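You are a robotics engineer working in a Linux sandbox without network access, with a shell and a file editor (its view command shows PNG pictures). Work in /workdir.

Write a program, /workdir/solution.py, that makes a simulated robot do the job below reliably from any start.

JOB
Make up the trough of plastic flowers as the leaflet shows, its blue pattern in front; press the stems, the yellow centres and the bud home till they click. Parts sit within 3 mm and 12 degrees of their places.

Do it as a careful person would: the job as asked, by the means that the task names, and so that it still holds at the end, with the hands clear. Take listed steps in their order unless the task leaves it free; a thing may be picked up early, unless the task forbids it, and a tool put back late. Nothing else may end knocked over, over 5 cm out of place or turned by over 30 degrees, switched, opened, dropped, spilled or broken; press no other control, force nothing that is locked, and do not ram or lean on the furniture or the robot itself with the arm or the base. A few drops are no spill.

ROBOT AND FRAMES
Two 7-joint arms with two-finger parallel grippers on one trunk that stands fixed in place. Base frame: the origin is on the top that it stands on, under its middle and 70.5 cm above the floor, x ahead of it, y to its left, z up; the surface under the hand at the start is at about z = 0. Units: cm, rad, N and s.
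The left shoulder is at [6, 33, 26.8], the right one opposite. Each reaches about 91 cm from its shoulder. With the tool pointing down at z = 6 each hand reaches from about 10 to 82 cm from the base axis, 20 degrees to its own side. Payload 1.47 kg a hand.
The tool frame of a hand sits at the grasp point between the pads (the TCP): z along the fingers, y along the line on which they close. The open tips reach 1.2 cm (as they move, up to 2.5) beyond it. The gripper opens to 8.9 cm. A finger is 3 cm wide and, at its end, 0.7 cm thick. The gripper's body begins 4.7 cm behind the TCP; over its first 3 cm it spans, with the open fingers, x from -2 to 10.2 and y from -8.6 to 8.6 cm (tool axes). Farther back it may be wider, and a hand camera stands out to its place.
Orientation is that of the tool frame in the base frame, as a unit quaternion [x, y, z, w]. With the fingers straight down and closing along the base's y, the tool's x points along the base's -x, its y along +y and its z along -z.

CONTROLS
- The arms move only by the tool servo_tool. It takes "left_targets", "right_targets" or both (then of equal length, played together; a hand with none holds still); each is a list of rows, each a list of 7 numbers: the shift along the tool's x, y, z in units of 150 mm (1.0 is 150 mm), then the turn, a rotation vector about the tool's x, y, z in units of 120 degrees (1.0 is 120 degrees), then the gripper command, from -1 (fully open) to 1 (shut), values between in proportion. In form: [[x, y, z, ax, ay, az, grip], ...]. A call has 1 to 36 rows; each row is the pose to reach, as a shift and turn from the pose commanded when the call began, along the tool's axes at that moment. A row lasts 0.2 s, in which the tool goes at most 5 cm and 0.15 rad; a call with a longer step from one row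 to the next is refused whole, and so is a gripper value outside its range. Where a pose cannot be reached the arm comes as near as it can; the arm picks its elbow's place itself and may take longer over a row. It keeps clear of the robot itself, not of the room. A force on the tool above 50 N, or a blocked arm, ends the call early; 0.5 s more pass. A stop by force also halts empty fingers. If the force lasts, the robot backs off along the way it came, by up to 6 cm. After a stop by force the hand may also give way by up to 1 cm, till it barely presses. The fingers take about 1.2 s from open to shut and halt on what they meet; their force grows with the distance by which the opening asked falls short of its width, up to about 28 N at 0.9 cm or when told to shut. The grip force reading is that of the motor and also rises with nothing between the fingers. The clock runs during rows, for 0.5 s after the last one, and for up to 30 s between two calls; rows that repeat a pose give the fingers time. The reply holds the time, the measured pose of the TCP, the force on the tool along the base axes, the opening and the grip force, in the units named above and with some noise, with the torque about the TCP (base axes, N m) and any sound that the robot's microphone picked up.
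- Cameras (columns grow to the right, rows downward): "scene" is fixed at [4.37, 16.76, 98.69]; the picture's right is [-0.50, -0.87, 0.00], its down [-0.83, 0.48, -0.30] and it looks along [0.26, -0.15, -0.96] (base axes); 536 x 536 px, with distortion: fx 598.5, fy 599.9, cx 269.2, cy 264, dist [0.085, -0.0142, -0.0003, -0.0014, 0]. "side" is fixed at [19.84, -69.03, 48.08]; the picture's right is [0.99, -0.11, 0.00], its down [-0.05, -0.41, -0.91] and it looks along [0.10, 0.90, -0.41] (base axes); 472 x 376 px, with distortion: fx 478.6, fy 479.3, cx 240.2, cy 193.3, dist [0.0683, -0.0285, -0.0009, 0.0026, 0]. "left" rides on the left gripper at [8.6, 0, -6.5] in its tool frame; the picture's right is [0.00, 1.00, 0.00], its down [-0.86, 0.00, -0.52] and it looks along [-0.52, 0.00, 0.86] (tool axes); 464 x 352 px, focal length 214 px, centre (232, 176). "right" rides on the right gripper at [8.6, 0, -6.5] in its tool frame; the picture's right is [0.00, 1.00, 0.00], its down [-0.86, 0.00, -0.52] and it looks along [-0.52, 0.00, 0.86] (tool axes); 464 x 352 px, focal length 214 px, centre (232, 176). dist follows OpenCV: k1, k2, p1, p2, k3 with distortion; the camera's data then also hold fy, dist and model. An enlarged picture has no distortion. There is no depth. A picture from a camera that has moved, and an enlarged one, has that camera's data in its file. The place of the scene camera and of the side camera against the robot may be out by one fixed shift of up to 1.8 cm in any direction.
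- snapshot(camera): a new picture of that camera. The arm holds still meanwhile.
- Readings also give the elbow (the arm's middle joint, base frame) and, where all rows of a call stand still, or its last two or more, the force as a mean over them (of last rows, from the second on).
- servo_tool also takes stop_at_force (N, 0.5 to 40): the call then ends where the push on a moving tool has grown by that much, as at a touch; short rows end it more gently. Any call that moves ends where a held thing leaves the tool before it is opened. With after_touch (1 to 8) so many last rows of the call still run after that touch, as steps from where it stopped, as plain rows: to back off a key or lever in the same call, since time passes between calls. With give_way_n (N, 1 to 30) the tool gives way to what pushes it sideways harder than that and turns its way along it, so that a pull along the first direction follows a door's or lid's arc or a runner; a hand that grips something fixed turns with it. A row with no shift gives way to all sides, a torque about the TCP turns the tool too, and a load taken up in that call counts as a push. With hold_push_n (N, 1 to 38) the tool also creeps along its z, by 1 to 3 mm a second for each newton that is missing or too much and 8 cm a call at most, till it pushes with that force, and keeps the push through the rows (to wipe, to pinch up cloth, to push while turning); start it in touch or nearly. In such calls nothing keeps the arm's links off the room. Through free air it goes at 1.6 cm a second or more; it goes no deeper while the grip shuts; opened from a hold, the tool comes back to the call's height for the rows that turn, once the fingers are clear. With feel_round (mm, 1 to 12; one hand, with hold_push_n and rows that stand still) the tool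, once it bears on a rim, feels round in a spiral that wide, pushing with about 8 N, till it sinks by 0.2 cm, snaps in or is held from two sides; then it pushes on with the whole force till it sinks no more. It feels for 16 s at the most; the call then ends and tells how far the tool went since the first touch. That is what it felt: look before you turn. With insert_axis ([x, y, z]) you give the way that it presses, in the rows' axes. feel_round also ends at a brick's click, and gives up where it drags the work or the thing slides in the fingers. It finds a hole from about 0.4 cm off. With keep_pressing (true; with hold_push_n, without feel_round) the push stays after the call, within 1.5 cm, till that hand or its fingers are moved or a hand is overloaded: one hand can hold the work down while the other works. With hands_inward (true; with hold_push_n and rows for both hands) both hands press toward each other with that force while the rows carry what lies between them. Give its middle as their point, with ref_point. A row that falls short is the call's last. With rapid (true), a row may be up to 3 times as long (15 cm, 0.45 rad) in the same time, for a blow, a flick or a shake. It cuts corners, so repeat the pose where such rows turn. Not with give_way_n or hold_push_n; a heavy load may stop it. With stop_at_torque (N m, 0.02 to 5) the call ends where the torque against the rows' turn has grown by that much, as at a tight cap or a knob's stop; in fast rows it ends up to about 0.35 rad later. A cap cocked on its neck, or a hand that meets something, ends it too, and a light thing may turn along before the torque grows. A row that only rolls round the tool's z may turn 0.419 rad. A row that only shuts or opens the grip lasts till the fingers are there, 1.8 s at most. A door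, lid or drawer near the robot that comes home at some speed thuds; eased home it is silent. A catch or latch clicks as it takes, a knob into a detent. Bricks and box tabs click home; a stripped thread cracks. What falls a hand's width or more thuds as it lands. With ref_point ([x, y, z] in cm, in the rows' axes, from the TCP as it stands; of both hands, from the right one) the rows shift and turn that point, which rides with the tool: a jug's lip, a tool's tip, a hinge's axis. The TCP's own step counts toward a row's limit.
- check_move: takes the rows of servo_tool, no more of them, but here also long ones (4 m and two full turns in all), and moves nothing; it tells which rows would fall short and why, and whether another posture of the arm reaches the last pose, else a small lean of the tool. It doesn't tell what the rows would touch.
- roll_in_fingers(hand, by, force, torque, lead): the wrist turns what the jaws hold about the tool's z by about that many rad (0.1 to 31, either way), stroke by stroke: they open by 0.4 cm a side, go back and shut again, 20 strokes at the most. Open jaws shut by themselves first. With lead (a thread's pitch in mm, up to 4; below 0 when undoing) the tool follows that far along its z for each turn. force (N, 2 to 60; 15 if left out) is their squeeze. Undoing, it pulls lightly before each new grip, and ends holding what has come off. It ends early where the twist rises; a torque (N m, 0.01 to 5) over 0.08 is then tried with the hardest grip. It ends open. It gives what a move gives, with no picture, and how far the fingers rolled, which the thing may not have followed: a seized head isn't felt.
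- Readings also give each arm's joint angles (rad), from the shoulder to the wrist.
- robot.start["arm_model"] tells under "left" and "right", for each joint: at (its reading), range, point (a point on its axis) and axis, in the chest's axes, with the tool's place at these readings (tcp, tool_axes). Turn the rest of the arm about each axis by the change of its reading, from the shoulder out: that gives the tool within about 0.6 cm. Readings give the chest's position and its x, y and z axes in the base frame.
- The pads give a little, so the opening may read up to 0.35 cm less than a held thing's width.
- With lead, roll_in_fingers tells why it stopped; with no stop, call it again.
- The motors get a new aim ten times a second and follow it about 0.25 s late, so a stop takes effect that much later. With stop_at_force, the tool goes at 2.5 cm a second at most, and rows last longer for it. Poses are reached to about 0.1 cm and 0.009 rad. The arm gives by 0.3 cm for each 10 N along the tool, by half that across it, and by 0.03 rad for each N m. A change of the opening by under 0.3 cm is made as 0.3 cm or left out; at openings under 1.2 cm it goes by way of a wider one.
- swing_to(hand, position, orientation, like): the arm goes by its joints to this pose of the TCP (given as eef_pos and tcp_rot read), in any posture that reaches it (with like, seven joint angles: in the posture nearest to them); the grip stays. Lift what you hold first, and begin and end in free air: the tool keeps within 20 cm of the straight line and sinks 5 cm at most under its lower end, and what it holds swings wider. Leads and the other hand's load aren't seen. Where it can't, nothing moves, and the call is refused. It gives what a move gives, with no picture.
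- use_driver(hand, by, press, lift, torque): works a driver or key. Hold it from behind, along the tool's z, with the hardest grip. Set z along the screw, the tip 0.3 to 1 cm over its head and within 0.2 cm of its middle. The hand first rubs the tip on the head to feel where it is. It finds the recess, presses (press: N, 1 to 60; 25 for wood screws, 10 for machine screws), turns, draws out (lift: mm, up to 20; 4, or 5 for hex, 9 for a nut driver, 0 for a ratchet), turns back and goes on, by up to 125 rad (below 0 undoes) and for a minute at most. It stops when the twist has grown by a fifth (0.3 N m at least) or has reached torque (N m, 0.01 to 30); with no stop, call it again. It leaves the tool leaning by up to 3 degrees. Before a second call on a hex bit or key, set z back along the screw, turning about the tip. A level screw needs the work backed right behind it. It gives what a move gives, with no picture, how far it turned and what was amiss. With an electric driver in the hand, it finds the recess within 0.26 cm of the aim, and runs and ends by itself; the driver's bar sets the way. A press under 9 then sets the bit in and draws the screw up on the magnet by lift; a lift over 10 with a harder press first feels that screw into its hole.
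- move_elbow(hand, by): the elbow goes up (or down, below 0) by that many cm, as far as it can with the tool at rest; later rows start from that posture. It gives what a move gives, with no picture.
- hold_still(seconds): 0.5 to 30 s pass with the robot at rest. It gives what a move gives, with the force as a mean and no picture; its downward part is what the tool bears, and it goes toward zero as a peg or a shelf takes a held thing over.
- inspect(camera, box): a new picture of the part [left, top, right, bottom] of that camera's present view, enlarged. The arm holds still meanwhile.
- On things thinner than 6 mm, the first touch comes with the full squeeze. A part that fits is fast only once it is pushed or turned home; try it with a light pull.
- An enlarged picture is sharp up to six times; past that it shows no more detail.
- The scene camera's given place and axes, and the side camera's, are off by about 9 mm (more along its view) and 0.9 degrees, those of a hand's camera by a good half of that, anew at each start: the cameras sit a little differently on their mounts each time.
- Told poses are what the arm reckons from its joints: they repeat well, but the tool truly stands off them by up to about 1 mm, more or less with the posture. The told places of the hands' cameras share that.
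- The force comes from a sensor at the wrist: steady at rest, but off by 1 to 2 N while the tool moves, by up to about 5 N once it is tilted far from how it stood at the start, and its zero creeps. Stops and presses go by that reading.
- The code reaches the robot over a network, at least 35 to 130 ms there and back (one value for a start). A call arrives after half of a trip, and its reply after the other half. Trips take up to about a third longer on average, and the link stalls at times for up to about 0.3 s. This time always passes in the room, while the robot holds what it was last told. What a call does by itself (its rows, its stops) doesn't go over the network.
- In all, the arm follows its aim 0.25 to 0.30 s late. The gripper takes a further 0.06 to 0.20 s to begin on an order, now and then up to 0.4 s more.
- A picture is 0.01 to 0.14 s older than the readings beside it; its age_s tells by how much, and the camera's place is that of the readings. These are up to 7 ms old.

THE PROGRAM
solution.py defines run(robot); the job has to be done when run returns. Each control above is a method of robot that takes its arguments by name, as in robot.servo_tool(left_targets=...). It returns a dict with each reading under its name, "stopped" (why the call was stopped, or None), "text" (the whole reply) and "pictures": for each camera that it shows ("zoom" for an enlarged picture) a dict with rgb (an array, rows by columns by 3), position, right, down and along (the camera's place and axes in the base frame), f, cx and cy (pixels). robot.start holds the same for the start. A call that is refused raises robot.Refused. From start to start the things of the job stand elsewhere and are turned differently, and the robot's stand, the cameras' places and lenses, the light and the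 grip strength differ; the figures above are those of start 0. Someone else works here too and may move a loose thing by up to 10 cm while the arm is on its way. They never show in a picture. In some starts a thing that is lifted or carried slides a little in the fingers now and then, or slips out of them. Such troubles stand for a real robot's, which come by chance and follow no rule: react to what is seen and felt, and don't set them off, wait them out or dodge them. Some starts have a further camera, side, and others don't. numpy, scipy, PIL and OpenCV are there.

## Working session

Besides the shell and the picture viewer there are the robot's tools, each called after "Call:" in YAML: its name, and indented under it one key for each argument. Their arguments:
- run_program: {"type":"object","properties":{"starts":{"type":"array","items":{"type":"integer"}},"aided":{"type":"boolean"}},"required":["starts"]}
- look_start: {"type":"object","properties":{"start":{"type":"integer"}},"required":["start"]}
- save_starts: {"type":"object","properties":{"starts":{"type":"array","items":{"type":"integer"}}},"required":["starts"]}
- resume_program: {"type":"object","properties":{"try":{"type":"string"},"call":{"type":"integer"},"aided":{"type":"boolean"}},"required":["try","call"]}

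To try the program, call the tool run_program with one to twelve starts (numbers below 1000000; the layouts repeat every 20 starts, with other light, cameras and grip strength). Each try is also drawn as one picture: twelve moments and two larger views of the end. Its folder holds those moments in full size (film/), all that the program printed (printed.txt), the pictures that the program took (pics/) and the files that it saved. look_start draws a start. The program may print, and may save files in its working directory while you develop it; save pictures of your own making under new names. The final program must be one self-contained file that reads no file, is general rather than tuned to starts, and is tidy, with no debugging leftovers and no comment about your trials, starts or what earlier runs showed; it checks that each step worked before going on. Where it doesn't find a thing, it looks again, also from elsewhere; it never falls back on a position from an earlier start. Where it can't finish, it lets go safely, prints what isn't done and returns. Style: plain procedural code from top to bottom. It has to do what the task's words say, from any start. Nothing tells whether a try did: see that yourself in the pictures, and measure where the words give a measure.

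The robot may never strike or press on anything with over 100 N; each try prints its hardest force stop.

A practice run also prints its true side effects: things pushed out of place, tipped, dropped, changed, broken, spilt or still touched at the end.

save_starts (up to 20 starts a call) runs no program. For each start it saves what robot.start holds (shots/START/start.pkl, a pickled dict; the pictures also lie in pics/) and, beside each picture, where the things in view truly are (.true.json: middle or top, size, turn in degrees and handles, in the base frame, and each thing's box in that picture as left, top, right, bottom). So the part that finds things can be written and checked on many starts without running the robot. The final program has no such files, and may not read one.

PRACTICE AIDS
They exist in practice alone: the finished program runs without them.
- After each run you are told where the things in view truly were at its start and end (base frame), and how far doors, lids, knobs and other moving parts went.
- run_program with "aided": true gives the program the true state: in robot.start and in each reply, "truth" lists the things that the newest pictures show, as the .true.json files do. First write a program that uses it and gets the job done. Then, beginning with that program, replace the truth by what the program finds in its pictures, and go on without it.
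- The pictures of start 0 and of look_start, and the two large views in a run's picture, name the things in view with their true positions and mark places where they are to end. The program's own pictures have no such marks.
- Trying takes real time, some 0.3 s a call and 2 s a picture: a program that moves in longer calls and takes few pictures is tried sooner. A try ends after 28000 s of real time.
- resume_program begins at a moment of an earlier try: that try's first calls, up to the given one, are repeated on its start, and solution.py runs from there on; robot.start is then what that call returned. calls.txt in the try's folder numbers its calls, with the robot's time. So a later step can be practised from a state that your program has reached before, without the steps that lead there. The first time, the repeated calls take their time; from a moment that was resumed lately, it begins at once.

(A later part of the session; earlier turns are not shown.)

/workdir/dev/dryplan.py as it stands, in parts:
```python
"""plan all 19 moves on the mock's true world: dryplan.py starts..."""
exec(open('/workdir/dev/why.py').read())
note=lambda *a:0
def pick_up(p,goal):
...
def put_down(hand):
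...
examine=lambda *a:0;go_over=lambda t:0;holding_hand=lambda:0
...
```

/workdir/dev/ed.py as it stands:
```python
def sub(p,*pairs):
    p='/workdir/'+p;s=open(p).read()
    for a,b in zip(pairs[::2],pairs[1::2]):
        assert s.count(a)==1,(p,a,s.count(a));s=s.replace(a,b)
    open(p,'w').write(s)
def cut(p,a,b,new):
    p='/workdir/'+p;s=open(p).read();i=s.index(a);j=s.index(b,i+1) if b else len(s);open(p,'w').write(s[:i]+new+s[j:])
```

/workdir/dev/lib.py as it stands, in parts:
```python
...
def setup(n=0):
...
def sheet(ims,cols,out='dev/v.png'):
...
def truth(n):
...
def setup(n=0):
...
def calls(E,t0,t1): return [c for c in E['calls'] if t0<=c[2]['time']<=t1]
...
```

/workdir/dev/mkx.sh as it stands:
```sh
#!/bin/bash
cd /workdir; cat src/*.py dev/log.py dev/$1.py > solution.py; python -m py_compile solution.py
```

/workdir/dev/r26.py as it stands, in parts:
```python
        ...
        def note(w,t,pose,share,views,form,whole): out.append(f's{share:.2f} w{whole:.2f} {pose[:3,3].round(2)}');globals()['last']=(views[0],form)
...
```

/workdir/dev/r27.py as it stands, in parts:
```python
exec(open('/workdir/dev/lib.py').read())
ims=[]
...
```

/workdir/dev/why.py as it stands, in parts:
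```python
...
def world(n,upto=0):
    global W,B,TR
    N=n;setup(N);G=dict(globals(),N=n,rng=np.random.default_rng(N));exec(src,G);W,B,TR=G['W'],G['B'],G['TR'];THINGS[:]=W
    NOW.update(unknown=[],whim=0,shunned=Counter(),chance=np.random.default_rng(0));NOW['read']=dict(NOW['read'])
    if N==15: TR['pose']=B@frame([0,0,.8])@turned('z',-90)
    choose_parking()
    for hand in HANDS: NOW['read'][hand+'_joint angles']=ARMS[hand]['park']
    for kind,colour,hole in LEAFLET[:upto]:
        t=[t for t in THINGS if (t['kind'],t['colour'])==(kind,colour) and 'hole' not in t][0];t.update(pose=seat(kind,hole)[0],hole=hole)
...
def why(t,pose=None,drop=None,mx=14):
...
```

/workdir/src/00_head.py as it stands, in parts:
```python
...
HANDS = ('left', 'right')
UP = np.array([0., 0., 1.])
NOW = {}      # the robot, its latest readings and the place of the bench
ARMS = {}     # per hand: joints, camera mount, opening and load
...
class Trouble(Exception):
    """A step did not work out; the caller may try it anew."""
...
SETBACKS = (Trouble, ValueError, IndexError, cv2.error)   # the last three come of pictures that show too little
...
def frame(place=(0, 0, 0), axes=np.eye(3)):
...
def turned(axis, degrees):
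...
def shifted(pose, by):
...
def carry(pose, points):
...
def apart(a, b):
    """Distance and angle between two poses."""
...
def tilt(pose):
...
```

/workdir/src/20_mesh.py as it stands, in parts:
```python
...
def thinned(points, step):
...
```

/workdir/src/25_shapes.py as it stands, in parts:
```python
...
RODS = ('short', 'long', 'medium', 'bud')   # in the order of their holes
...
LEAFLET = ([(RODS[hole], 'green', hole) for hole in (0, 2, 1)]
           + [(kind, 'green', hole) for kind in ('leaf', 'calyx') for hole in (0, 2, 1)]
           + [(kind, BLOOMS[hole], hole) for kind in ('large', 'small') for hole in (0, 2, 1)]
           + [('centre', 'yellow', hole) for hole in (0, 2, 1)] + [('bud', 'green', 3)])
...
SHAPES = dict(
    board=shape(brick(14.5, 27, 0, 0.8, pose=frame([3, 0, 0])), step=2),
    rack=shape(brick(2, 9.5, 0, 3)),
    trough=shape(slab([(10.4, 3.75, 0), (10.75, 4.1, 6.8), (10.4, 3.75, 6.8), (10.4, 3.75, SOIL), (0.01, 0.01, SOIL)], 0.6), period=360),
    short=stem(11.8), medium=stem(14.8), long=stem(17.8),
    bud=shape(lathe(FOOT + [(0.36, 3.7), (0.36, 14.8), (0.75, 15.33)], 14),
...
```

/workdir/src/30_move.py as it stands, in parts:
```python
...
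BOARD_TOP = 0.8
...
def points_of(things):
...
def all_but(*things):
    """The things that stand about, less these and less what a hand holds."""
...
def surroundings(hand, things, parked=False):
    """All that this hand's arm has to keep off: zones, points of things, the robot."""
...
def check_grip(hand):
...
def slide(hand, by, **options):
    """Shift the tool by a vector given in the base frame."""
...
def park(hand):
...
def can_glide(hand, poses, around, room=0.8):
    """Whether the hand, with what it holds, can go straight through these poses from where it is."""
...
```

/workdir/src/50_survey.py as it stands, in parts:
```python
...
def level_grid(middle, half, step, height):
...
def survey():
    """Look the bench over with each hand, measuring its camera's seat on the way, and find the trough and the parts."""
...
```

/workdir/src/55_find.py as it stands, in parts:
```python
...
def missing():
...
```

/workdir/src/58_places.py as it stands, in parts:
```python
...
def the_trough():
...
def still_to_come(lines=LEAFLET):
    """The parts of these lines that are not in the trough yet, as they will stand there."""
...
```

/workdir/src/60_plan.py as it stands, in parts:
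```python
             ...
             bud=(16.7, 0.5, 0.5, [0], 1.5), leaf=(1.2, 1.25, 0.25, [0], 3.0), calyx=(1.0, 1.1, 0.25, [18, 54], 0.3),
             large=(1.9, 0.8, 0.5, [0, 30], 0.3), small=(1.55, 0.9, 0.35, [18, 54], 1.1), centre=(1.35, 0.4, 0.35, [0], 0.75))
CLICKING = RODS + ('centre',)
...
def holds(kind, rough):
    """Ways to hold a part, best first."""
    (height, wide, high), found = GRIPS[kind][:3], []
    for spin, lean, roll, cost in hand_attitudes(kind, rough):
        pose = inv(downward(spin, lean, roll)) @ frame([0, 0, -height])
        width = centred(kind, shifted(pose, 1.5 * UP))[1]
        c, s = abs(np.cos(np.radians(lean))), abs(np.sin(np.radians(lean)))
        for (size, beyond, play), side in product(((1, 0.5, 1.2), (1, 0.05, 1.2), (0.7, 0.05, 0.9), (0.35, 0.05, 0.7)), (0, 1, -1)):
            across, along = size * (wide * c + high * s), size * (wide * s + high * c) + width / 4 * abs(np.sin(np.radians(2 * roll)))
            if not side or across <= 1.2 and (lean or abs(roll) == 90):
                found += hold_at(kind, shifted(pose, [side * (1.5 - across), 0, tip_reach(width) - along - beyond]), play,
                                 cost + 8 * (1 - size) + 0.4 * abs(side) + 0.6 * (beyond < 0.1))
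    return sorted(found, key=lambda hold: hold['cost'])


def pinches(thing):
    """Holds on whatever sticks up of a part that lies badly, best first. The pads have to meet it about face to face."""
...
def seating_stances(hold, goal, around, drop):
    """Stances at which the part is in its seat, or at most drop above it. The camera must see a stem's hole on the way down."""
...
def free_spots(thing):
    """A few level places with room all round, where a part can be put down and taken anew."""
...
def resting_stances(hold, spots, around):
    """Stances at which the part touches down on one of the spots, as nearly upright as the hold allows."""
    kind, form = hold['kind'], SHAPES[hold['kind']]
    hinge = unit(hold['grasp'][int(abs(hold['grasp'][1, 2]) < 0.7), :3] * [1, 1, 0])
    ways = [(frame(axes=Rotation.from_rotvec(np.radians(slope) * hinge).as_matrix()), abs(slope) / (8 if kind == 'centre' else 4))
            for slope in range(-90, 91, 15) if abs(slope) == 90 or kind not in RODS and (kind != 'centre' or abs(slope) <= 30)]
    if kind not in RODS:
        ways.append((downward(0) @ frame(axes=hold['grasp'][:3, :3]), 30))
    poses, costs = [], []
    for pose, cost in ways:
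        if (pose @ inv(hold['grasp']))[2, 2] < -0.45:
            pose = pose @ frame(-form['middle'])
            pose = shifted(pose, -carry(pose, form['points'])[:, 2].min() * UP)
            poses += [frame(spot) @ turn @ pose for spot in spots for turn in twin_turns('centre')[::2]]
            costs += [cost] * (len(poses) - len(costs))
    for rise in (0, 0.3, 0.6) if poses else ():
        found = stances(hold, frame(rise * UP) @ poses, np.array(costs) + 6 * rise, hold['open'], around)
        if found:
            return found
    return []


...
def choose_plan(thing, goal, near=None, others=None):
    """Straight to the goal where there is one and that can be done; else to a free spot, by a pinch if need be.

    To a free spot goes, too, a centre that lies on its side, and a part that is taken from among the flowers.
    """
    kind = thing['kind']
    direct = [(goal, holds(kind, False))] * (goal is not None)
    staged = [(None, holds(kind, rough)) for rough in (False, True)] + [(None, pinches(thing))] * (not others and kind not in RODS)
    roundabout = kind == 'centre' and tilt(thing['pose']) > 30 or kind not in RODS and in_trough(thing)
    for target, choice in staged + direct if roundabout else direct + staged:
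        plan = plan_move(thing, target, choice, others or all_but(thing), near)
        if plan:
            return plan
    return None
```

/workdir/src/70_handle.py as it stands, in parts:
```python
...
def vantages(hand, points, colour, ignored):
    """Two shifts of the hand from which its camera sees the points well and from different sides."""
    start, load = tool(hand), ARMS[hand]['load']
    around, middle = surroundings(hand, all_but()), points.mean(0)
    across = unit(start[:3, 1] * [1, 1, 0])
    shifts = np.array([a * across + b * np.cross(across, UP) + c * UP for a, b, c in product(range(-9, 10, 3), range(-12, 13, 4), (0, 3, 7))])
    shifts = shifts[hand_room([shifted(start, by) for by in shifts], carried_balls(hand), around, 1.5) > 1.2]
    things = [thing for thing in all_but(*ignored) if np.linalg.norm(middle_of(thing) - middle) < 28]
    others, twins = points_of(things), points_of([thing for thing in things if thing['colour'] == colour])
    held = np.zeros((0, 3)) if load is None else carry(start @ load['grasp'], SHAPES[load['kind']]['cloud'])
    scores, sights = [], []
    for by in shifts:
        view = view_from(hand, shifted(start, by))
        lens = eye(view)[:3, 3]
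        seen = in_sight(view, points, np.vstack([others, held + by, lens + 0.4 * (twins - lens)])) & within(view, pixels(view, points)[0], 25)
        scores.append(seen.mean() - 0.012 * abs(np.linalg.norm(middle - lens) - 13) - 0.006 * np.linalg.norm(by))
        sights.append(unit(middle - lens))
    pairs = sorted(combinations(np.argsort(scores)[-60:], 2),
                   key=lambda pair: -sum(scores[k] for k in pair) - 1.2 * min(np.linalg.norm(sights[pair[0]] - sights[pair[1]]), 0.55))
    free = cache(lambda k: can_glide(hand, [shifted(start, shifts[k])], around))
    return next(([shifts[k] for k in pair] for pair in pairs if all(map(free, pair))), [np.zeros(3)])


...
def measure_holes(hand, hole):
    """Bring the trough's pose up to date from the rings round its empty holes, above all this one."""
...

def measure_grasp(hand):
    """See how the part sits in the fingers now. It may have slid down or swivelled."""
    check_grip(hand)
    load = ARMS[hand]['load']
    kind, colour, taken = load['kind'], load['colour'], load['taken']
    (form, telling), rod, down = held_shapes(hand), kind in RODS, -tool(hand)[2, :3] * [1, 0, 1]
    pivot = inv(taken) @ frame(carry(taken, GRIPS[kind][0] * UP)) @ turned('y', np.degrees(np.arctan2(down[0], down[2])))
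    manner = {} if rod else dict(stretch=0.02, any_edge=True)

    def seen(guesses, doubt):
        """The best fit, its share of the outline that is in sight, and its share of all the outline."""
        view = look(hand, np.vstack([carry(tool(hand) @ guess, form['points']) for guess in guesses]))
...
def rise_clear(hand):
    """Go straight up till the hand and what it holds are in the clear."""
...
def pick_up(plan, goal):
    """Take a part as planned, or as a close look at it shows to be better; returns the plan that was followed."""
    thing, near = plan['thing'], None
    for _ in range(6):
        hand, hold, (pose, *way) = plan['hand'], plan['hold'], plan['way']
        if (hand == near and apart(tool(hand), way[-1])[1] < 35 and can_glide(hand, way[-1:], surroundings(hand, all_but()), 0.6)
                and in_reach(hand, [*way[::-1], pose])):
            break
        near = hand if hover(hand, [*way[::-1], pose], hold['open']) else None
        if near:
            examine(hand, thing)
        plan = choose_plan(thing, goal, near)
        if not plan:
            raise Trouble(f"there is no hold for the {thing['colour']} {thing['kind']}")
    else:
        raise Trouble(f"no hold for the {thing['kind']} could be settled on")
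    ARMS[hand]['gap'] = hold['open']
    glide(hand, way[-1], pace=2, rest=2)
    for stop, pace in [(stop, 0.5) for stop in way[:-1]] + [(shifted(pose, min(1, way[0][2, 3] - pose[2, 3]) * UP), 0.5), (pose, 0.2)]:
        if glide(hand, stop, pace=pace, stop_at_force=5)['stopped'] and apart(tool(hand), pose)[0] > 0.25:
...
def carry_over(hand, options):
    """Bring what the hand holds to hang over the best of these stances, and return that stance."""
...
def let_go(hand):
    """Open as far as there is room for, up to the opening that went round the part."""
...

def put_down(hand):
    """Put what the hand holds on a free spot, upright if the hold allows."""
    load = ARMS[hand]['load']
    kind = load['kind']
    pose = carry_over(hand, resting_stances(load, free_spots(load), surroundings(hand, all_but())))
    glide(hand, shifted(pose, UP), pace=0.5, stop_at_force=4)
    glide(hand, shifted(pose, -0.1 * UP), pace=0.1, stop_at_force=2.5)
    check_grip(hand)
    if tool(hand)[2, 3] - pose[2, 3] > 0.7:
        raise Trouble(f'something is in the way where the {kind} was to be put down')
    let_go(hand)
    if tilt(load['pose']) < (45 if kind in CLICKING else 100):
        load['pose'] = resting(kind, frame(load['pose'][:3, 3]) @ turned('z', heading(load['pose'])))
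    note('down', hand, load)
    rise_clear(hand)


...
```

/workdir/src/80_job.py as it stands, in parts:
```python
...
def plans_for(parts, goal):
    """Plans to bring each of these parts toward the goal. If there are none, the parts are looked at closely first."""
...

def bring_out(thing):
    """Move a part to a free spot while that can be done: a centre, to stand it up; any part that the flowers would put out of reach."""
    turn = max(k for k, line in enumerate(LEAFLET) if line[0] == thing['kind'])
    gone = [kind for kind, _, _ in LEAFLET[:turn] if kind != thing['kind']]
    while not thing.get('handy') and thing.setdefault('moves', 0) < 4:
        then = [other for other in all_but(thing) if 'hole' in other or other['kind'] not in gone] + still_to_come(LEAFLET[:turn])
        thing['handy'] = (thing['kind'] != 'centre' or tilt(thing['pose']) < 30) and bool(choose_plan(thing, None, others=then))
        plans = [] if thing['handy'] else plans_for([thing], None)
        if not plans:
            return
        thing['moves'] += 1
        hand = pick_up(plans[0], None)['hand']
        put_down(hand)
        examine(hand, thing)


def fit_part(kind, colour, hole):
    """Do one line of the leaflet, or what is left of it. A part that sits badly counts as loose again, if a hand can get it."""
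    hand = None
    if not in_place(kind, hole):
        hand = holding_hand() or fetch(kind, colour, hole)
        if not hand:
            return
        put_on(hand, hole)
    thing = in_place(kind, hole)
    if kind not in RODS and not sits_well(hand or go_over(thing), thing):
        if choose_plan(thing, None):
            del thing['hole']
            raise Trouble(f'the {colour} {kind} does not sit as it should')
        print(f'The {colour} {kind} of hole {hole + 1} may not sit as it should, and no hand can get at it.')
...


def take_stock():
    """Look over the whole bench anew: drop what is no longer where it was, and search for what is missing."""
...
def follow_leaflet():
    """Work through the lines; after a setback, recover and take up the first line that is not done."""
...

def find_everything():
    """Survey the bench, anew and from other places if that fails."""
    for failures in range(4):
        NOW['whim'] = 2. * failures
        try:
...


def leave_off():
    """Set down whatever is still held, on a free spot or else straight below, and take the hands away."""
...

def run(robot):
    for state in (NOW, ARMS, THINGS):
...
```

```bash
cat /tmp/d1.txt /tmp/d2.txt
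```

```text
0 91s  cen:r40/0>0T90 cen:l28/45>-15T30 cen:r31/0>60T30 cen:r38/0>60T30@0
1 75s  cen:r38/-30>-30T90 cen:r28/0>60T30 cen:l31/60>-15T15 cen:r41/0>0T90 cen:r32/0>60T30@0
2 133s  cen:l34/-15>45T30 cen:l33/45>-15T30 cen:r32/-15>45T30@0 lea:l33/59>60T0@5
3 96s  cen:r30/45>-15T30 cen:l28/45>-15T30 cen:r34/-15>45T30@0 lea:r28/0>0T0@5
4 148s  cal:r28/-8s>-8T0 cen:r38/30s>0T90 cen:r33/0>0T90 cen:r33/0>0T90 cen:r33/0>0T90 cen:r36/15s>15T90 cen:r30/0>60T30 cen:l34/60>0T30@0 lea:l40/15s>15@5 cen:l29/0>60T30@17
7 367s  cen:r36/15>15T90 cen:l30/-15>45T30 cen:r36/-45>15T30 cen:r35/0>0T90 cen:r34/0>0T90 cen:r34/0>0T90 cen:r34/0>0T90@0 cen:r28/0>60T30@17
8 111s  cen:r34/0>0T90 cen:r33/0>0T90 cen:l29/0>60T30 cen:r36/-15>0T90 cen:r31/0>60T30 cen:r35/0>0T90 cen:r30/45>-15T30@0
10 125s  cen:r33/-20>40T30 cen:l44/0>0T90 cen:r34/0>0T90 cen:r34/0>0T90 cen:r34/0>0T90 cen:r30/45>-15T30@0 lea:l22/-30>-30@5 cen:r28/0>60T30@17
16 66s  cen:r27/60>-15T15 cen:r39/0s>0T90 cen:l32/0>60T30 cen:r28/45>-15T30@0
12 93s  cen:l29/0>60T30 cen:l43/45>45T90 cen:l32/0>60T30 cen:r31/45>-15T30@0
```

```bash
cd /workdir; export OMP_NUM_THREADS=1 OPENBLAS_NUM_THREADS=1; python - <<'E'
exec(open('dev/ed.py').read())
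sub('src/60_plan.py',"""abs(slope) / (8 if kind == 'centre' else 4))
""","""abs(slope) / 4 if kind != 'centre' else abs(slope) ** 2 / 270)
""")
cut('src/80_job.py','def bring_out(thing):','def fit_part(','''def bring_out(thing):
    """Move a part to a free spot while that can be done: a centre, to stand it up; any part that the flowers would put out of reach."""
    turn = max(k for k, line in enumerate(LEAFLET) if line[0] == thing['kind'])
    gone = [kind for kind, _, _ in LEAFLET[:turn] if kind != thing['kind']]
    while not thing.get('handy') and thing.setdefault('moves', 0) < 4:
        plans = plans_for([thing], None) if thing['kind'] == 'centre' and tilt(thing['pose']) > 30 else []
        if not plans or tilt(plans[0]['put'][0] @ plans[0]['hold']['grasp']) > 45:
            then = [other for other in all_but(thing) if 'hole' in other or other['kind'] not in gone] + still_to_come(LEAFLET[:turn])
            thing['handy'] = bool(choose_plan(thing, None, others=then))
            plans = [] if thing['handy'] else plans or plans_for([thing], None)
        if not plans:
            return
        thing['moves'] += 1
        hand = pick_up(plans[0], None)['hand']
        put_down(hand)
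        examine(hand, thing)


''')
sub('dev/why.py',"if N==15: TR","if N==15 and os.environ.get('TURN'): TR")
E
(timeout 560 python dev/dryplan.py 15 4 8 > /tmp/d1.txt 2>&1 & timeout 560 python dev/dryplan.py 7 10 > /tmp/d2.txt 2>&1; wait); cat /tmp/d1.txt /tmp/d2.txt
```

```text
15 296s  cen:r33/0>60T30 cen:r40/0>60T30@0 lea:r28/-15s>-15T0@5 cal:r31/30>30T0@8 cen:r52/-30s>0T120 cen:r55/30>0T90 cen:l29/0>60T30@17
4 142s  cal:r28/-8s>-8T0 cen:r56/30s>0T90 cen:l32/60>-15T15@0 lea:l40/15s>15@5 cen:l29/0>60T30@16 cen:r63/0s>0T90 cen:l30/0>60T30@17
8 107s  cen:r37/0>60T30@15 cen:r56/-15>0T90 cen:r28/0>60T30@16 cen:r57/-15>0T90 cen:r28/0>60T30@17
7 370s  cen:r41/0>60T30 cen:r36/-45>15T30@0 cen:r34/0>60T30@17
10 114s  cen:r33/-20>40T30 cen:r30/45>-15T30@0 lea:l22/-30>-30@5 cen:r62/0>0T90 cen:l27/45>-15T30@17
```

```bash
cd /workdir; export OMP_NUM_THREADS=1 OPENBLAS_NUM_THREADS=1; grep -n "abs(slope) \*\* 2\|def measure_ring\|def held_shapes" src/*.py | cut -c1-120; bash dev/mkx.sh t11; (timeout 560 python dev/mock.py 15 > /tmp/m15.txt 2>&1 & timeout 560 python dev/mock.py 12 > /tmp/m12.txt 2>&1; wait); tail -n 12 /tmp/m15.txt; tail -n 12 /tmp/m12.txt
```

```text
src/60_plan.py:141:    ways = [(frame(axes=Rotation.from_rotvec(np.radians(slope) * hinge).as_matrix()), abs(slope) / 4 
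src/70_handle.py:141:def held_shapes(hand):
src/70_handle.py:193:def measure_ring(hand, hole):
Not done: the green leaf of hole 3.
Not done: the green calyx of hole 3.
Not done: the orange large of hole 3.
Not done: the orange small of hole 3.
Not done: the yellow centre of hole 3.
   MOCK not home medium green [ 7.49 -0.03  3.84] 7
   MOCK not home leaf green [ -2.22 -19.51   0.  ] -41
   MOCK not home calyx green [  6.2  -11.64  -0.8 ] -1
   MOCK not home large orange [-16.24  26.39   0.  ] 27
   MOCK not home small orange [-18.64  18.9    0.  ] 15
   MOCK not home centre yellow [ -5.7  -13.48   0.8 ] 6
MOCK start 15: 6 bad, robot time 1867, pics 218, calls 1065, cpu 449, trough [19.9 10.7  0.8] -177
   MOCK mount left [ 0.42 -0.22  0.21] [ 0.29 -0.01  0.14]
   MOCK mount right [ 0.12 -0.67 -0.3 ] [0.51 0.25 0.27]
   MOCK 597 LIMIT left [32.93 10.18 26.29] [-1.1  -0.23  1.64  1.89  0.21  1.77  3.09]
MOCK start 12: 0 bad, robot time 1571, pics 206, calls 1042, cpu 251, trough [30.5 13.   0.8] -90
```

```bash
cd /workdir; head -n 12 /tmp/m15.txt; grep -n -B6 -A1 TROUBLE /tmp/mock15/notes.txt | cut -c1-150 | head -50; awk '$1>560 && $1<620' /tmp/mock12/notes.txt | cut -c1-150
```

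```text
   MOCK mount left [0.12 0.26 0.16] [0.06 0.09 0.4 ]
   MOCK mount right [-0.61  0.19 -0.11] [-0.05 -0.44 -0.45]
green medium: no hand can get on top of the medium
green medium: no hand can get on top of the medium
green medium: no hand can get on top of the medium
green medium: no hand can get on top of the medium
green medium: no hand can get on top of the medium
green medium: no hand can get on top of the medium
green medium: no hand can get on top of the medium
Not done: the green medium of hole 3.
Not done: the green leaf of hole 3.
Not done: the green calyx of hole 3.
22-312 holes-trough s0.65 [19.94 10.71  4.2 ] d [ 0.07 -0.04  0.  ] r [0. 0. 0.] 
23-312 grasp-medium s0.97 w0.97 [ 2.61  0.01 10.46] d [ 0.02  0.   -0.03] r [0. 0. 1.] gap 0.8313372979030038
24-315 ring [0.02 0.02 0.  ]
25-315 grasp-medium s0.97 w0.97 [ 2.6   0.02 10.46] d [-0.  0. -0.] r [ 0. -0.  1.] gap 0.8313372979030038
26-318 grasp-medium s0.97 w0.97 [ 2.58  0.02 10.49] d [-0.03 -0.    0.03] r [ 0. -0.  0.] gap 0.8313372979030038
27-325 thread (0, 0) left 0.22 entry 2.50 lean -15 yaw 335 off [-0.   -0.01] [0.   0.   2.89]
28:329 TROUBLE no hand can get on top of the medium
29-411 trough [19.97 10.61  0.8 ] -177.00000000000003 29.926776885986328 [19.96 10.73  0.8 ]
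30-411 found [] []
31:411 TROUBLE no hand can get on top of the medium
32-487 trough [19.97 10.61  0.8 ] -177.00000000000003 29.517520904541016 [19.96 10.73  0.8 ]
33-487 found [] []
34:487 TROUBLE no hand can get on top of the medium
35-569 trough [19.72 10.61  0.8 ] -177.00000000000003 33.85683059692383 [19.96 10.73  0.8 ]
36-569 found [] []
37:569 TROUBLE no hand can get on top of the medium
38-647 trough [19.97 10.61  0.8 ] -177.00000000000003 29.72219467163086 [19.96 10.73  0.8 ]
39-647 found [] []
40:647 TROUBLE no hand can get on top of the medium
41-725 trough [19.97 10.61  0.8 ] -177.00000000000003 30.131977081298828 [19.96 10.73  0.8 ]
42-725 found [] []
43:725 TROUBLE no hand can get on top of the medium
44-806 trough [19.72 10.61  0.8 ] -177.00000000000003 32.67736053466797 [19.96 10.73  0.8 ]
45-806 found [] []
46:806 TROUBLE no hand can get on top of the medium
47-888 trough [19.97 10.61  0.8 ] -177.00000000000003 29.830656051635742 [19.96 10.73  0.8 ]
578 pin-long s0.99 [30.48 13.   22.31] d [-0.    0.    0.01] r [ 0. -0. -0.] 
579 grasp-leaf s1.00 w1.00 [-1.27 -0.    2.93] d [ 0. -0. -0.] r [ 0. -0. -0.] gap 1.5799994371334147
592 thread (0, 0) left 0.01 entry 13.19 lean 30 yaw 150 off [-0.02  0.01] [0. 0. 0.]
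603 examine-leaf s0.99 [30.48 13.01  9.45] d [0.01 0.02 0.02] r [ 0.  0. -0.] T0
603 SEAT leaf 1 [-0.    0.02  0.02] T0 spin -0 False
```

```bash
cd /workdir; ls shots/15/pics; python - <<'E'
import cv2,glob,json
exec(open('dev/lib.py').read())
for t in sorted(truth(15),key=lambda t:t['name']): print(t['name'],t['centre'],t['yaw'],t['tilt'],t.get('size'))
f=sorted(glob.glob('shots/15/pics/*scene.png'))[0];a=cv2.imread(f);b=cv2.imread(f.replace('scene','left'));c=cv2.imread(f.replace('scene','right'))
sheet([cv2.resize(a,(800,800),interpolation=cv2.INTER_CUBIC),np.vstack([cv2.resize(x,(528,400)) for x in (b,c)])],2)
E
```

```text
000_left.json
000_left.png
000_left.true.json
000_right.json
000_right.png
000_right.true.json
000_scene.json
000_scene.png
000_scene.true.json
000_side.json
000_side.png
000_side.true.json
green calyx [13.1, 22.0, 0.6] 38.0 0 [3.1, 3.1, 1.2]
green calyx [28.9, 23.4, 1.4] -173.0 0 [3.1, 3.1, 1.2]
green calyx [39.5, 23.0, 1.4] -90.0 0 [3.1, 3.1, 1.2]
large orange petal cup [37.5, -14.8, 2.0] -90.0 0 [6.0, 5.7, 2.3]
large pink petal cup [28.5, -14.8, 2.0] -90.0 0 [6.0, 5.7, 2.3]
large red petal cup [15.1, -16.0, 2.0] 87.0 0 [6.0, 5.7, 2.3]
leaf pair [21.1, 30.3, 1.7] 22.0 0 [7.2, 2.3, 1.7]
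leaf pair [28.5, 30.5, 1.7] -90.0 0 [7.2, 2.3, 1.7]
leaf pair [37.5, 30.5, 1.7] -90.0 0 [7.2, 2.3, 1.7]
long green stem [39.0, 5.5, 9.7] 0.0 0 [1.4, 1.4, 17.8]
short green stem [39.0, 10.5, 6.7] 0.0 0 [1.4, 1.4, 11.8]
small orange petal cup [39.5, -7.2, 1.8] -90.0 0 [4.1, 3.9, 1.9]
small pink petal cup [32.9, -4.2, 1.8] 12.0 0 [4.1, 3.9, 1.9]
small red petal cup [24.4, -7.7, 1.8] 142.0 0 [4.1, 3.9, 1.9]
white flower trough [19.9, 10.7, 4.2] -177.0 0 [21.5, 8.2, 6.8]
yellow flower centre [23.9, 24.3, 1.6] -171.0 90 [1.6, 1.6, 2.0]
```

View /workdir/dev/v.png

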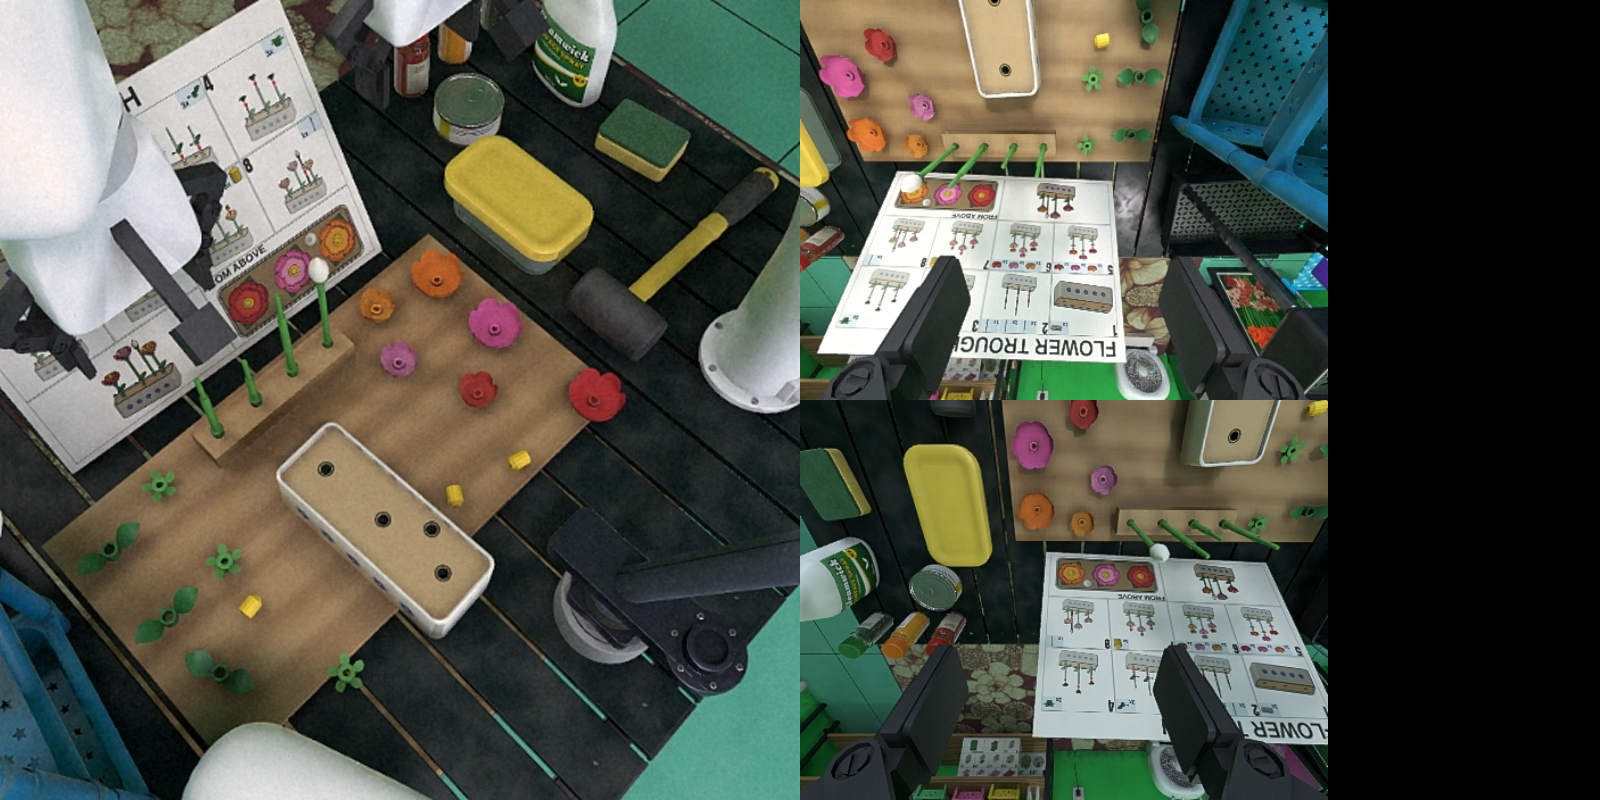

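```bash
cd /workdir; export OMP_NUM_THREADS=1 OPENBLAS_NUM_THREADS=1; python - <<'E'
exec(open('dev/ed.py').read())
sub('src/60_plan.py',"""centre=(1.35, 0.4, 0.35, [0], 0.75))""","""centre=(1.35, 0.4, 0.35, [0], 0.75),
             trough=(4.6, 1.0, 0.8, [0, 180], 0))""",
"(0.35, 0.05, 0.7))","(0.35, 0.05, 0.65))",
"""    for target, choice in staged + direct if roundabout else direct + staged:
""","""    for target, choice in direct if kind == 'trough' else staged + direct if roundabout else direct + staged:
""",
"""    staged = [(None, holds(kind, rough)) for rough in (False, True)] + [(None, pinches(thing))] * (not others and kind not in RODS)
""","""    staged = [(None, holds(kind, rough)) for rough in (False, kind != 'trough')] + [(None, pinches(thing))] * (not others and kind not in RODS)
""")
sub('src/70_handle.py',"""        if near:
            examine(hand, thing)
""","""        if near and thing['kind'] == 'trough':
            measure_holes(hand, 1)
        elif near:
            examine(hand, thing)
""","""    measure_grasp(hand)
    rise_clear(hand)
    return plan
""","""    (check_grip if thing['kind'] == 'trough' else measure_grasp)(hand)
    rise_clear(hand)
    return plan
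""",'''def put_down(hand):
    """Put what the hand holds on a free spot, upright if the hold allows."""
    load = ARMS[hand]['load']
    kind = load['kind']
    pose = carry_over(hand, resting_stances(load, free_spots(load), surroundings(hand, all_but())))
''','''def put_down(hand, goal=None):
    """Put what the hand holds at the goal; with none, on a free spot, upright if the hold allows."""
    load, around = ARMS[hand]['load'], surroundings(hand, all_but())
    kind = load['kind']
    pose = carry_over(hand, resting_stances(load, free_spots(load), around) if goal is None else seating_stances(load, goal, around, 0))
''',"""    if tilt(load['pose']) < (45 if kind in CLICKING else 100):
""","""    if goal is not None:
        load['pose'] = goal
    elif tilt(load['pose']) < (45 if kind in CLICKING else 100):
""")
cut('src/80_job.py','def find_everything():','def run(robot):','''def face_trough():
    """Set the trough on the middle of the board with its blue pattern toward the robot, unless it stands about so."""
    trough, usual = the_trough(), NOW['bench'] @ frame(BOARD_TOP * UP) @ turned('z', -90)
    if np.less(apart(trough['pose'], usual), (8, 20)).all():
        return
    others, rim = cKDTree(points_of(all_but(trough))), thinned(SHAPES['trough']['cloud'], 1)
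    goal = max((shifted(usual, by) for by in level_grid((0, 0), (5, 5), 1, 0).reshape(-1, 3)),
               key=lambda pose: min(others.query(carry(pose, rim))[0].min(), 3) - 0.1 * apart(pose, usual)[0])
    plan = choose_plan(trough, goal)
    if not plan:
        raise Trouble('there is no hold for the trough')
    hand = pick_up(plan, goal)['hand']
    put_down(hand, goal)
    measure_holes(hand, 1)


def empty_hands():
    """Set down whatever is still held, on a free spot or else straight below."""
    for hand in HANDS:
        with suppress(*SETBACKS):
            check_grip(hand)
            rise_clear(hand)
            if ARMS[hand]['load'] is not None and ARMS[hand]['load']['kind'] != 'trough':
                put_down(hand)
        if ARMS[hand]['load'] is not None:
            for _ in range(5):
                if slide(hand, -10 * UP, pace=0.4, stop_at_force=3)['stopped']:
                    break
            let_go(hand)
            slide(hand, 10 * UP, pace=1.0, stop_at_force=8)


def set_up():
    """Survey the bench and turn the trough to the front; anew, and from other places, if that fails."""
    for failures in range(5):
        NOW['whim'] = 2. * failures
        try:
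            survey()
            if failures < 3:
                face_trough()
            break
        except SETBACKS as trouble:
            note('TROUBLE', trouble)
            print(f'setting up: {trouble}')
            empty_hands()
    else:
        raise Trouble('the things on the bench were not found')
    note('missing', missing())
    if missing():
        NOW['whim'] = 4.
        with suppress(*SETBACKS):
            take_stock()


''')
sub('src/80_job.py',"""        find_everything()
        follow_leaflet()
        leave_off()
""","""        set_up()
        follow_leaflet()
        empty_hands()
        for hand in HANDS:
            park(hand)
""")
E
bash dev/mkx.sh t11; (timeout 570 python dev/mock.py 15 > /tmp/m15.txt 2>&1 & SLIP=0.004 timeout 570 python dev/mock.py 14 > /tmp/m14.txt 2>&1; wait); tail -n 12 /tmp/m15.txt; tail -n 12 /tmp/m14.txt; head -12 /tmp/mock15/notes.txt | cut -c1-150
```

```text
   MOCK 865 LIMIT left [30.81 12.86 26.26] [-1.14  0.31  1.91  2.02 -0.13  1.73  3.49]
   MOCK 866 LIMIT left [30.98 14.49 26.76] [-1.2   0.36  1.96  2.03 -0.17  1.76  3.5 ]
   MOCK 866 LIMIT left [31.14 16.12 27.27] [-1.24  0.42  1.99  2.04 -0.2   1.79  3.51]
   MOCK 866 LIMIT left [31.31 17.75 27.77] [-1.29  0.46  2.03  2.05 -0.24  1.82  3.51]
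   MOCK 866 LIMIT left [31.48 19.39 28.27] [-1.33  0.5   2.05  2.06 -0.27  1.85  3.51]
   MOCK 867 LIMIT left [31.65 21.02 28.77] [-1.37  0.54  2.08  2.06 -0.3   1.88  3.5 ]
   MOCK 867 LIMIT left [31.81 22.65 29.28] [-1.4   0.57  2.1   2.06 -0.32  1.91  3.49]
   MOCK 868 LIMIT left [31.31 17.76 27.77] [-1.29  0.46  2.03  2.05 -0.24  1.82  3.51]
   MOCK 869 LIMIT left [31.15 16.13 27.27] [-1.24  0.42  1.99  2.04 -0.21  1.79  3.51]
   MOCK 869 LIMIT left [30.98 14.5  26.76] [-1.19  0.37  1.95  2.03 -0.17  1.76  3.5 ]
   MOCK 869 LIMIT left [30.82 12.86 26.26] [-1.14  0.31  1.9   2.02 -0.13  1.73  3.49]
MOCK start 14: 0 bad, robot time 1693, pics 203, calls 1084, cpu 250, trough [30.5 13.   0.8] -90
96 holes-trough s0.68 [19.89 10.7   4.2 ] d [ 0.04  0.06 -0.  ] r [0. 0. 0.] 
102 GRIP trough grey left c9 lean 0 yaw 183 w8.20 gap 8.201531574325745 F20.0 [0. 0. 0.] off [ 0.01 -0.01 -0.  ] seat
117 down [25.47  7.86  0.85] lean 0 yaw 270 [0. 0. 0.]
124 holes-trough s0.47 [25.48  7.85  4.22] d [ 0.   -0.   -0.04] r [ 0. -0. -0.] 
124 missing []
137 examine-centre s1.00 [12.59 -5.54  0.81] d [ 0.01  0.12 -0.02] r [-1.  2. -0.] T90
198 examine-centre s1.00 [12.63 -5.58  0.81] d [ 0.05 -0.04 -0.  ] r [-0.  0. -0.] T90
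207 GRIP centre yellow right c59 lean 15 yaw 206 w1.61 gap 1.5962673585720937 F20.0 [0. 0. 0.] off [0. 0. 0.] stage
214 grasp-centre s1.00 w1.00 [-2.64 -0.01  1.95] d [-0.   -0.    0.01] r [ 0.  0. -0.] gap 1.5962673585720937
222 down [ 34.33 -10.62   1.99] lean 0 yaw 150 [0. 0. 0.]
228 examine-centre s1.00 [ 33.48 -10.15   1.78] d [-0.01 -0.01  0.04] r [13. -7.  4.] T105
249 examine-short s1.00 [39.02 10.5   6.73] d [0.02 0.08 0.05] r [ 0. -0. -0.] T0
```

```bash
cd /workdir; export OMP_NUM_THREADS=1 OPENBLAS_NUM_THREADS=1; python - <<'E'
exec(open('dev/lib.py').read())
setup(14);print(ARMS['left']['range'].T)
L=pickle.load(open('/tmp/mock14/log.pkl','rb'));E=L[-1]
for c in calls(E,815,872):
    k=[k for k in c[1] if k.endswith('targets')]
    print(round(c[2]['time']),c[0],len(c[1][k[0]]) if k else '',np.array(c[2]['left_eef_pos']),np.array(c[2]['left_joint angles']).round(2))
E
awk '$1>800 && $1<900' /tmp/mock14/notes.txt | cut -c1-120; grep -c LIMIT /tmp/m14.txt /tmp/m15.txt; grep -v LIMIT /tmp/m15.txt /tmp/m14.txt
```

```text
[[-3.054 -2.025 -3.054 -0.052 -3.054 -1.658 -3.054]
 [ 3.054  2.059  3.054  3.159  3.054  3.107  3.054]]
816 servo_tool 3 [33.51 34.56  6.88] [-0.23 -0.25  0.51  2.83 -0.58  0.75  2.3 ]
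817 servo_tool 4 [33.51 35.13  4.97] [-0.29 -0.17  0.53  2.83 -0.7   0.7   2.39]
818 servo_tool 1 [33.51 35.14  4.97] [-0.29 -0.16  0.52  2.83 -0.69  0.7   2.39]
819 servo_tool 6 [33.51 35.13  3.97] [-0.31 -0.12  0.53  2.83 -0.76  0.68  2.45]
820 servo_tool 1 [33.51 35.13  3.97] [-0.31 -0.12  0.53  2.83 -0.76  0.68  2.45]
821 servo_tool 2 [33.51 35.13  4.97] [-0.29 -0.17  0.53  2.83 -0.7   0.7   2.39]
822 servo_tool 4 [33.51 34.56  6.88] [-0.24 -0.25  0.51  2.83 -0.58  0.75  2.3 ]
823 hold_still  [33.51 34.56  6.88] [-0.24 -0.25  0.51  2.83 -0.58  0.75  2.3 ]
825 servo_tool 7 [36.63 30.83 16.3 ] [-0.19 -0.26  0.53  2.49 -0.33  1.2   2.62]
828 swing_to  [36.62 30.53 16.62] [-0.48 -0.33  0.82  2.49 -0.22  1.19  2.54]
829 servo_tool 5 [33.84 19.45 24.19] [-0.44 -0.25  0.9   2.15  0.03  1.61  2.93]
832 swing_to  [33.65 18.95 24.43] [-0.75 -0.41  1.14  2.13  0.16  1.64  2.79]
833 servo_tool 3 [30.8  12.84 27.27] [-0.77 -0.34  1.25  1.98  0.26  1.81  2.98]
836 swing_to  [30.8  12.84 27.27] [-0.86 -0.45  1.28  1.98  0.32  1.83  2.9 ]
838 servo_tool 5 [36.26  6.27 27.27] [-1.42 -0.52  1.81  1.63  0.41  1.91  2.94]
838 hold_still  [36.26  6.27 27.27] [-1.42 -0.52  1.81  1.63  0.41  1.91  2.94]
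840 servo_tool 5 [30.8  12.84 27.27] [-0.81 -0.39  1.26  1.98  0.28  1.82  2.95]
841 servo_tool 4 [37.25 16.06 27.27] [-1.29 -0.25  1.66  1.85  0.15  1.79  2.93]
841 hold_still  [37.25 16.06 27.27] [-1.29 -0.25  1.66  1.85  0.15  1.79  2.93]
843 servo_tool 4 [30.8  12.85 27.27] [-0.77 -0.34  1.25  1.98  0.26  1.8   2.98]
843 hold_still  [30.8  12.85 27.27] [-0.77 -0.34  1.25  1.98  0.26  1.8   2.98]
844 servo_tool 1 [30.81 12.87 27.27] [-0.77 -0.34  1.25  1.98  0.26  1.8   2.98]
845 servo_tool 5 [30.81 12.87 25.97] [-0.78 -0.34  1.27  2.01  0.26  1.77  2.99]
849 servo_tool 14 [30.81 12.87 24.66] [-0.79 -0.33  1.29  2.04  0.26  1.73  2.99]
856 servo_tool 36 [30.82 12.87 12.27] [-1.2  -0.34  1.78  2.25  0.33  1.39  2.97]
857 servo_tool 1 [30.82 12.87 12.27] [-1.2  -0.34  1.78  2.25  0.33  1.39  2.97]
858 servo_tool 4 [30.82 12.87 14.27] [-1.12 -0.29  1.7   2.23  0.28  1.43  3.01]
861 servo_tool 12 [30.81 12.86 26.27] [-0.75 -0.32  1.25  2.01  0.25  1.77  3.  ]
863 servo_tool 7 [44.21 12.1  26.28] [-1.8  -0.57  2.01  1.5   0.34  1.9   2.79]
864 hold_still  [44.21 12.1  26.28] [-1.8  -0.57  2.01  1.5   0.34  1.9   2.79]
866 servo_tool 7 [30.81 12.86 26.26] [-1.14  0.31  1.91  2.02 -0.13  1.73  3.49]
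867 servo_tool 6 [31.81 22.65 29.28] [-1.4   0.57  2.1   2.06 -0.32  1.91  3.49]
868 hold_still  [31.81 22.65 29.28] [-1.4   0.57  2.1   2.06 -0.32  1.91  3.49]
870 servo_tool 6 [30.82 12.86 26.26] [-1.14  0.31  1.9   2.02 -0.13  1.73  3.49]
870 servo_tool 1 [30.82 12.86 26.26] [-1.14  0.31  1.9   2.02 -0.13  1.73  3.49]
814 examine-leaf s1.04 [33.51 35.49  1.7 ] d [ 0.06 -0.05 -0.03] r [-0. -0. -0.] T0
820 GRIP leaf green left c20 lean 30 yaw 90 w1.58 gap 1.579998012272443 F20.0 [0. 0. 0.] off [-0. -0.  0.] seat
823 grasp-leaf s0.99 w0.99 [-1.26  0.    2.92] d [-0.01  0.    0.02] r [-0. -0.  0.] gap 1.579998012272443
843 pin-long s1.00 [30.49 13.05 22.32] d [0.01 0.03 0.02] r [ 0. -0. -0.] 
843 grasp-leaf s0.99 w0.99 [-1.26  0.    2.92] d [-0. -0.  0.] r [-0. -0.  0.] gap 1.579998012272443
856 thread (0, 0) left -0.00 entry 13.19 lean 30 yaw 150 off [ 0.01 -0.  ] [0. 0. 0.]
870 examine-leaf s0.99 [30.52 13.09  9.43] d [0.03 0.04 0.  ] r [ 0. -0. -0.] T0
870 SEAT leaf 1 [0.01 0.05 0.  ] T0 spin -0 False
873 SWING None [-0.81 -0.38  1.28  2.    0.29  1.77  2.93] [-1.12  0.31  1.89  2.01 -0.13  1.72  3.47]
885 examine-calyx s1.04 [38.82 16.7   1.43] d [ 0.   -0.    0.02] r [-0. -0.  0.] T0
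890 GRIP calyx green left c4 lean 0 yaw 2 w3.32 gap 3.3507838565197128 F20.0 [0. 0. 0.] off [-0.  0. -0.] seat
892 grasp-calyx s1.00 w1.00 [0.01 0.11 2.72] d [-0.   -0.01  0.02] r [-0. -0.  0.] gap 3.3507838565197128
/tmp/m14.txt:17
/tmp/m15.txt:0
/tmp/m14.txt:   MOCK mount left [-0.34  0.01  0.21] [-0.25  0.76 -0.25]
/tmp/m14.txt:   MOCK mount right [-0.8   0.13 -0.53] [ 0.03 -0.15  0.1 ]
/tmp/m14.txt:   MOCK 139 JUMP left [-23.64  62.88  48.46]
/tmp/m14.txt:MOCK start 14: 0 bad, robot time 1693, pics 203, calls 1084, cpu 250, trough [30.5 13.   0.8] -90
```

```bash
cd /workdir; python - <<'E'
exec(open('dev/ed.py').read())
sub('src/70_handle.py',"free = cache(lambda k: can_glide(hand, [shifted(start, shifts[k])], around))","free = cache(lambda k: can_glide(hand, [shifted(start, shifts[k]), start], around))")
E
bash dev/mkx.sh t11; rm -rf src_bak_033; cp -r src src_bak_033
```

```text
(no output)
```

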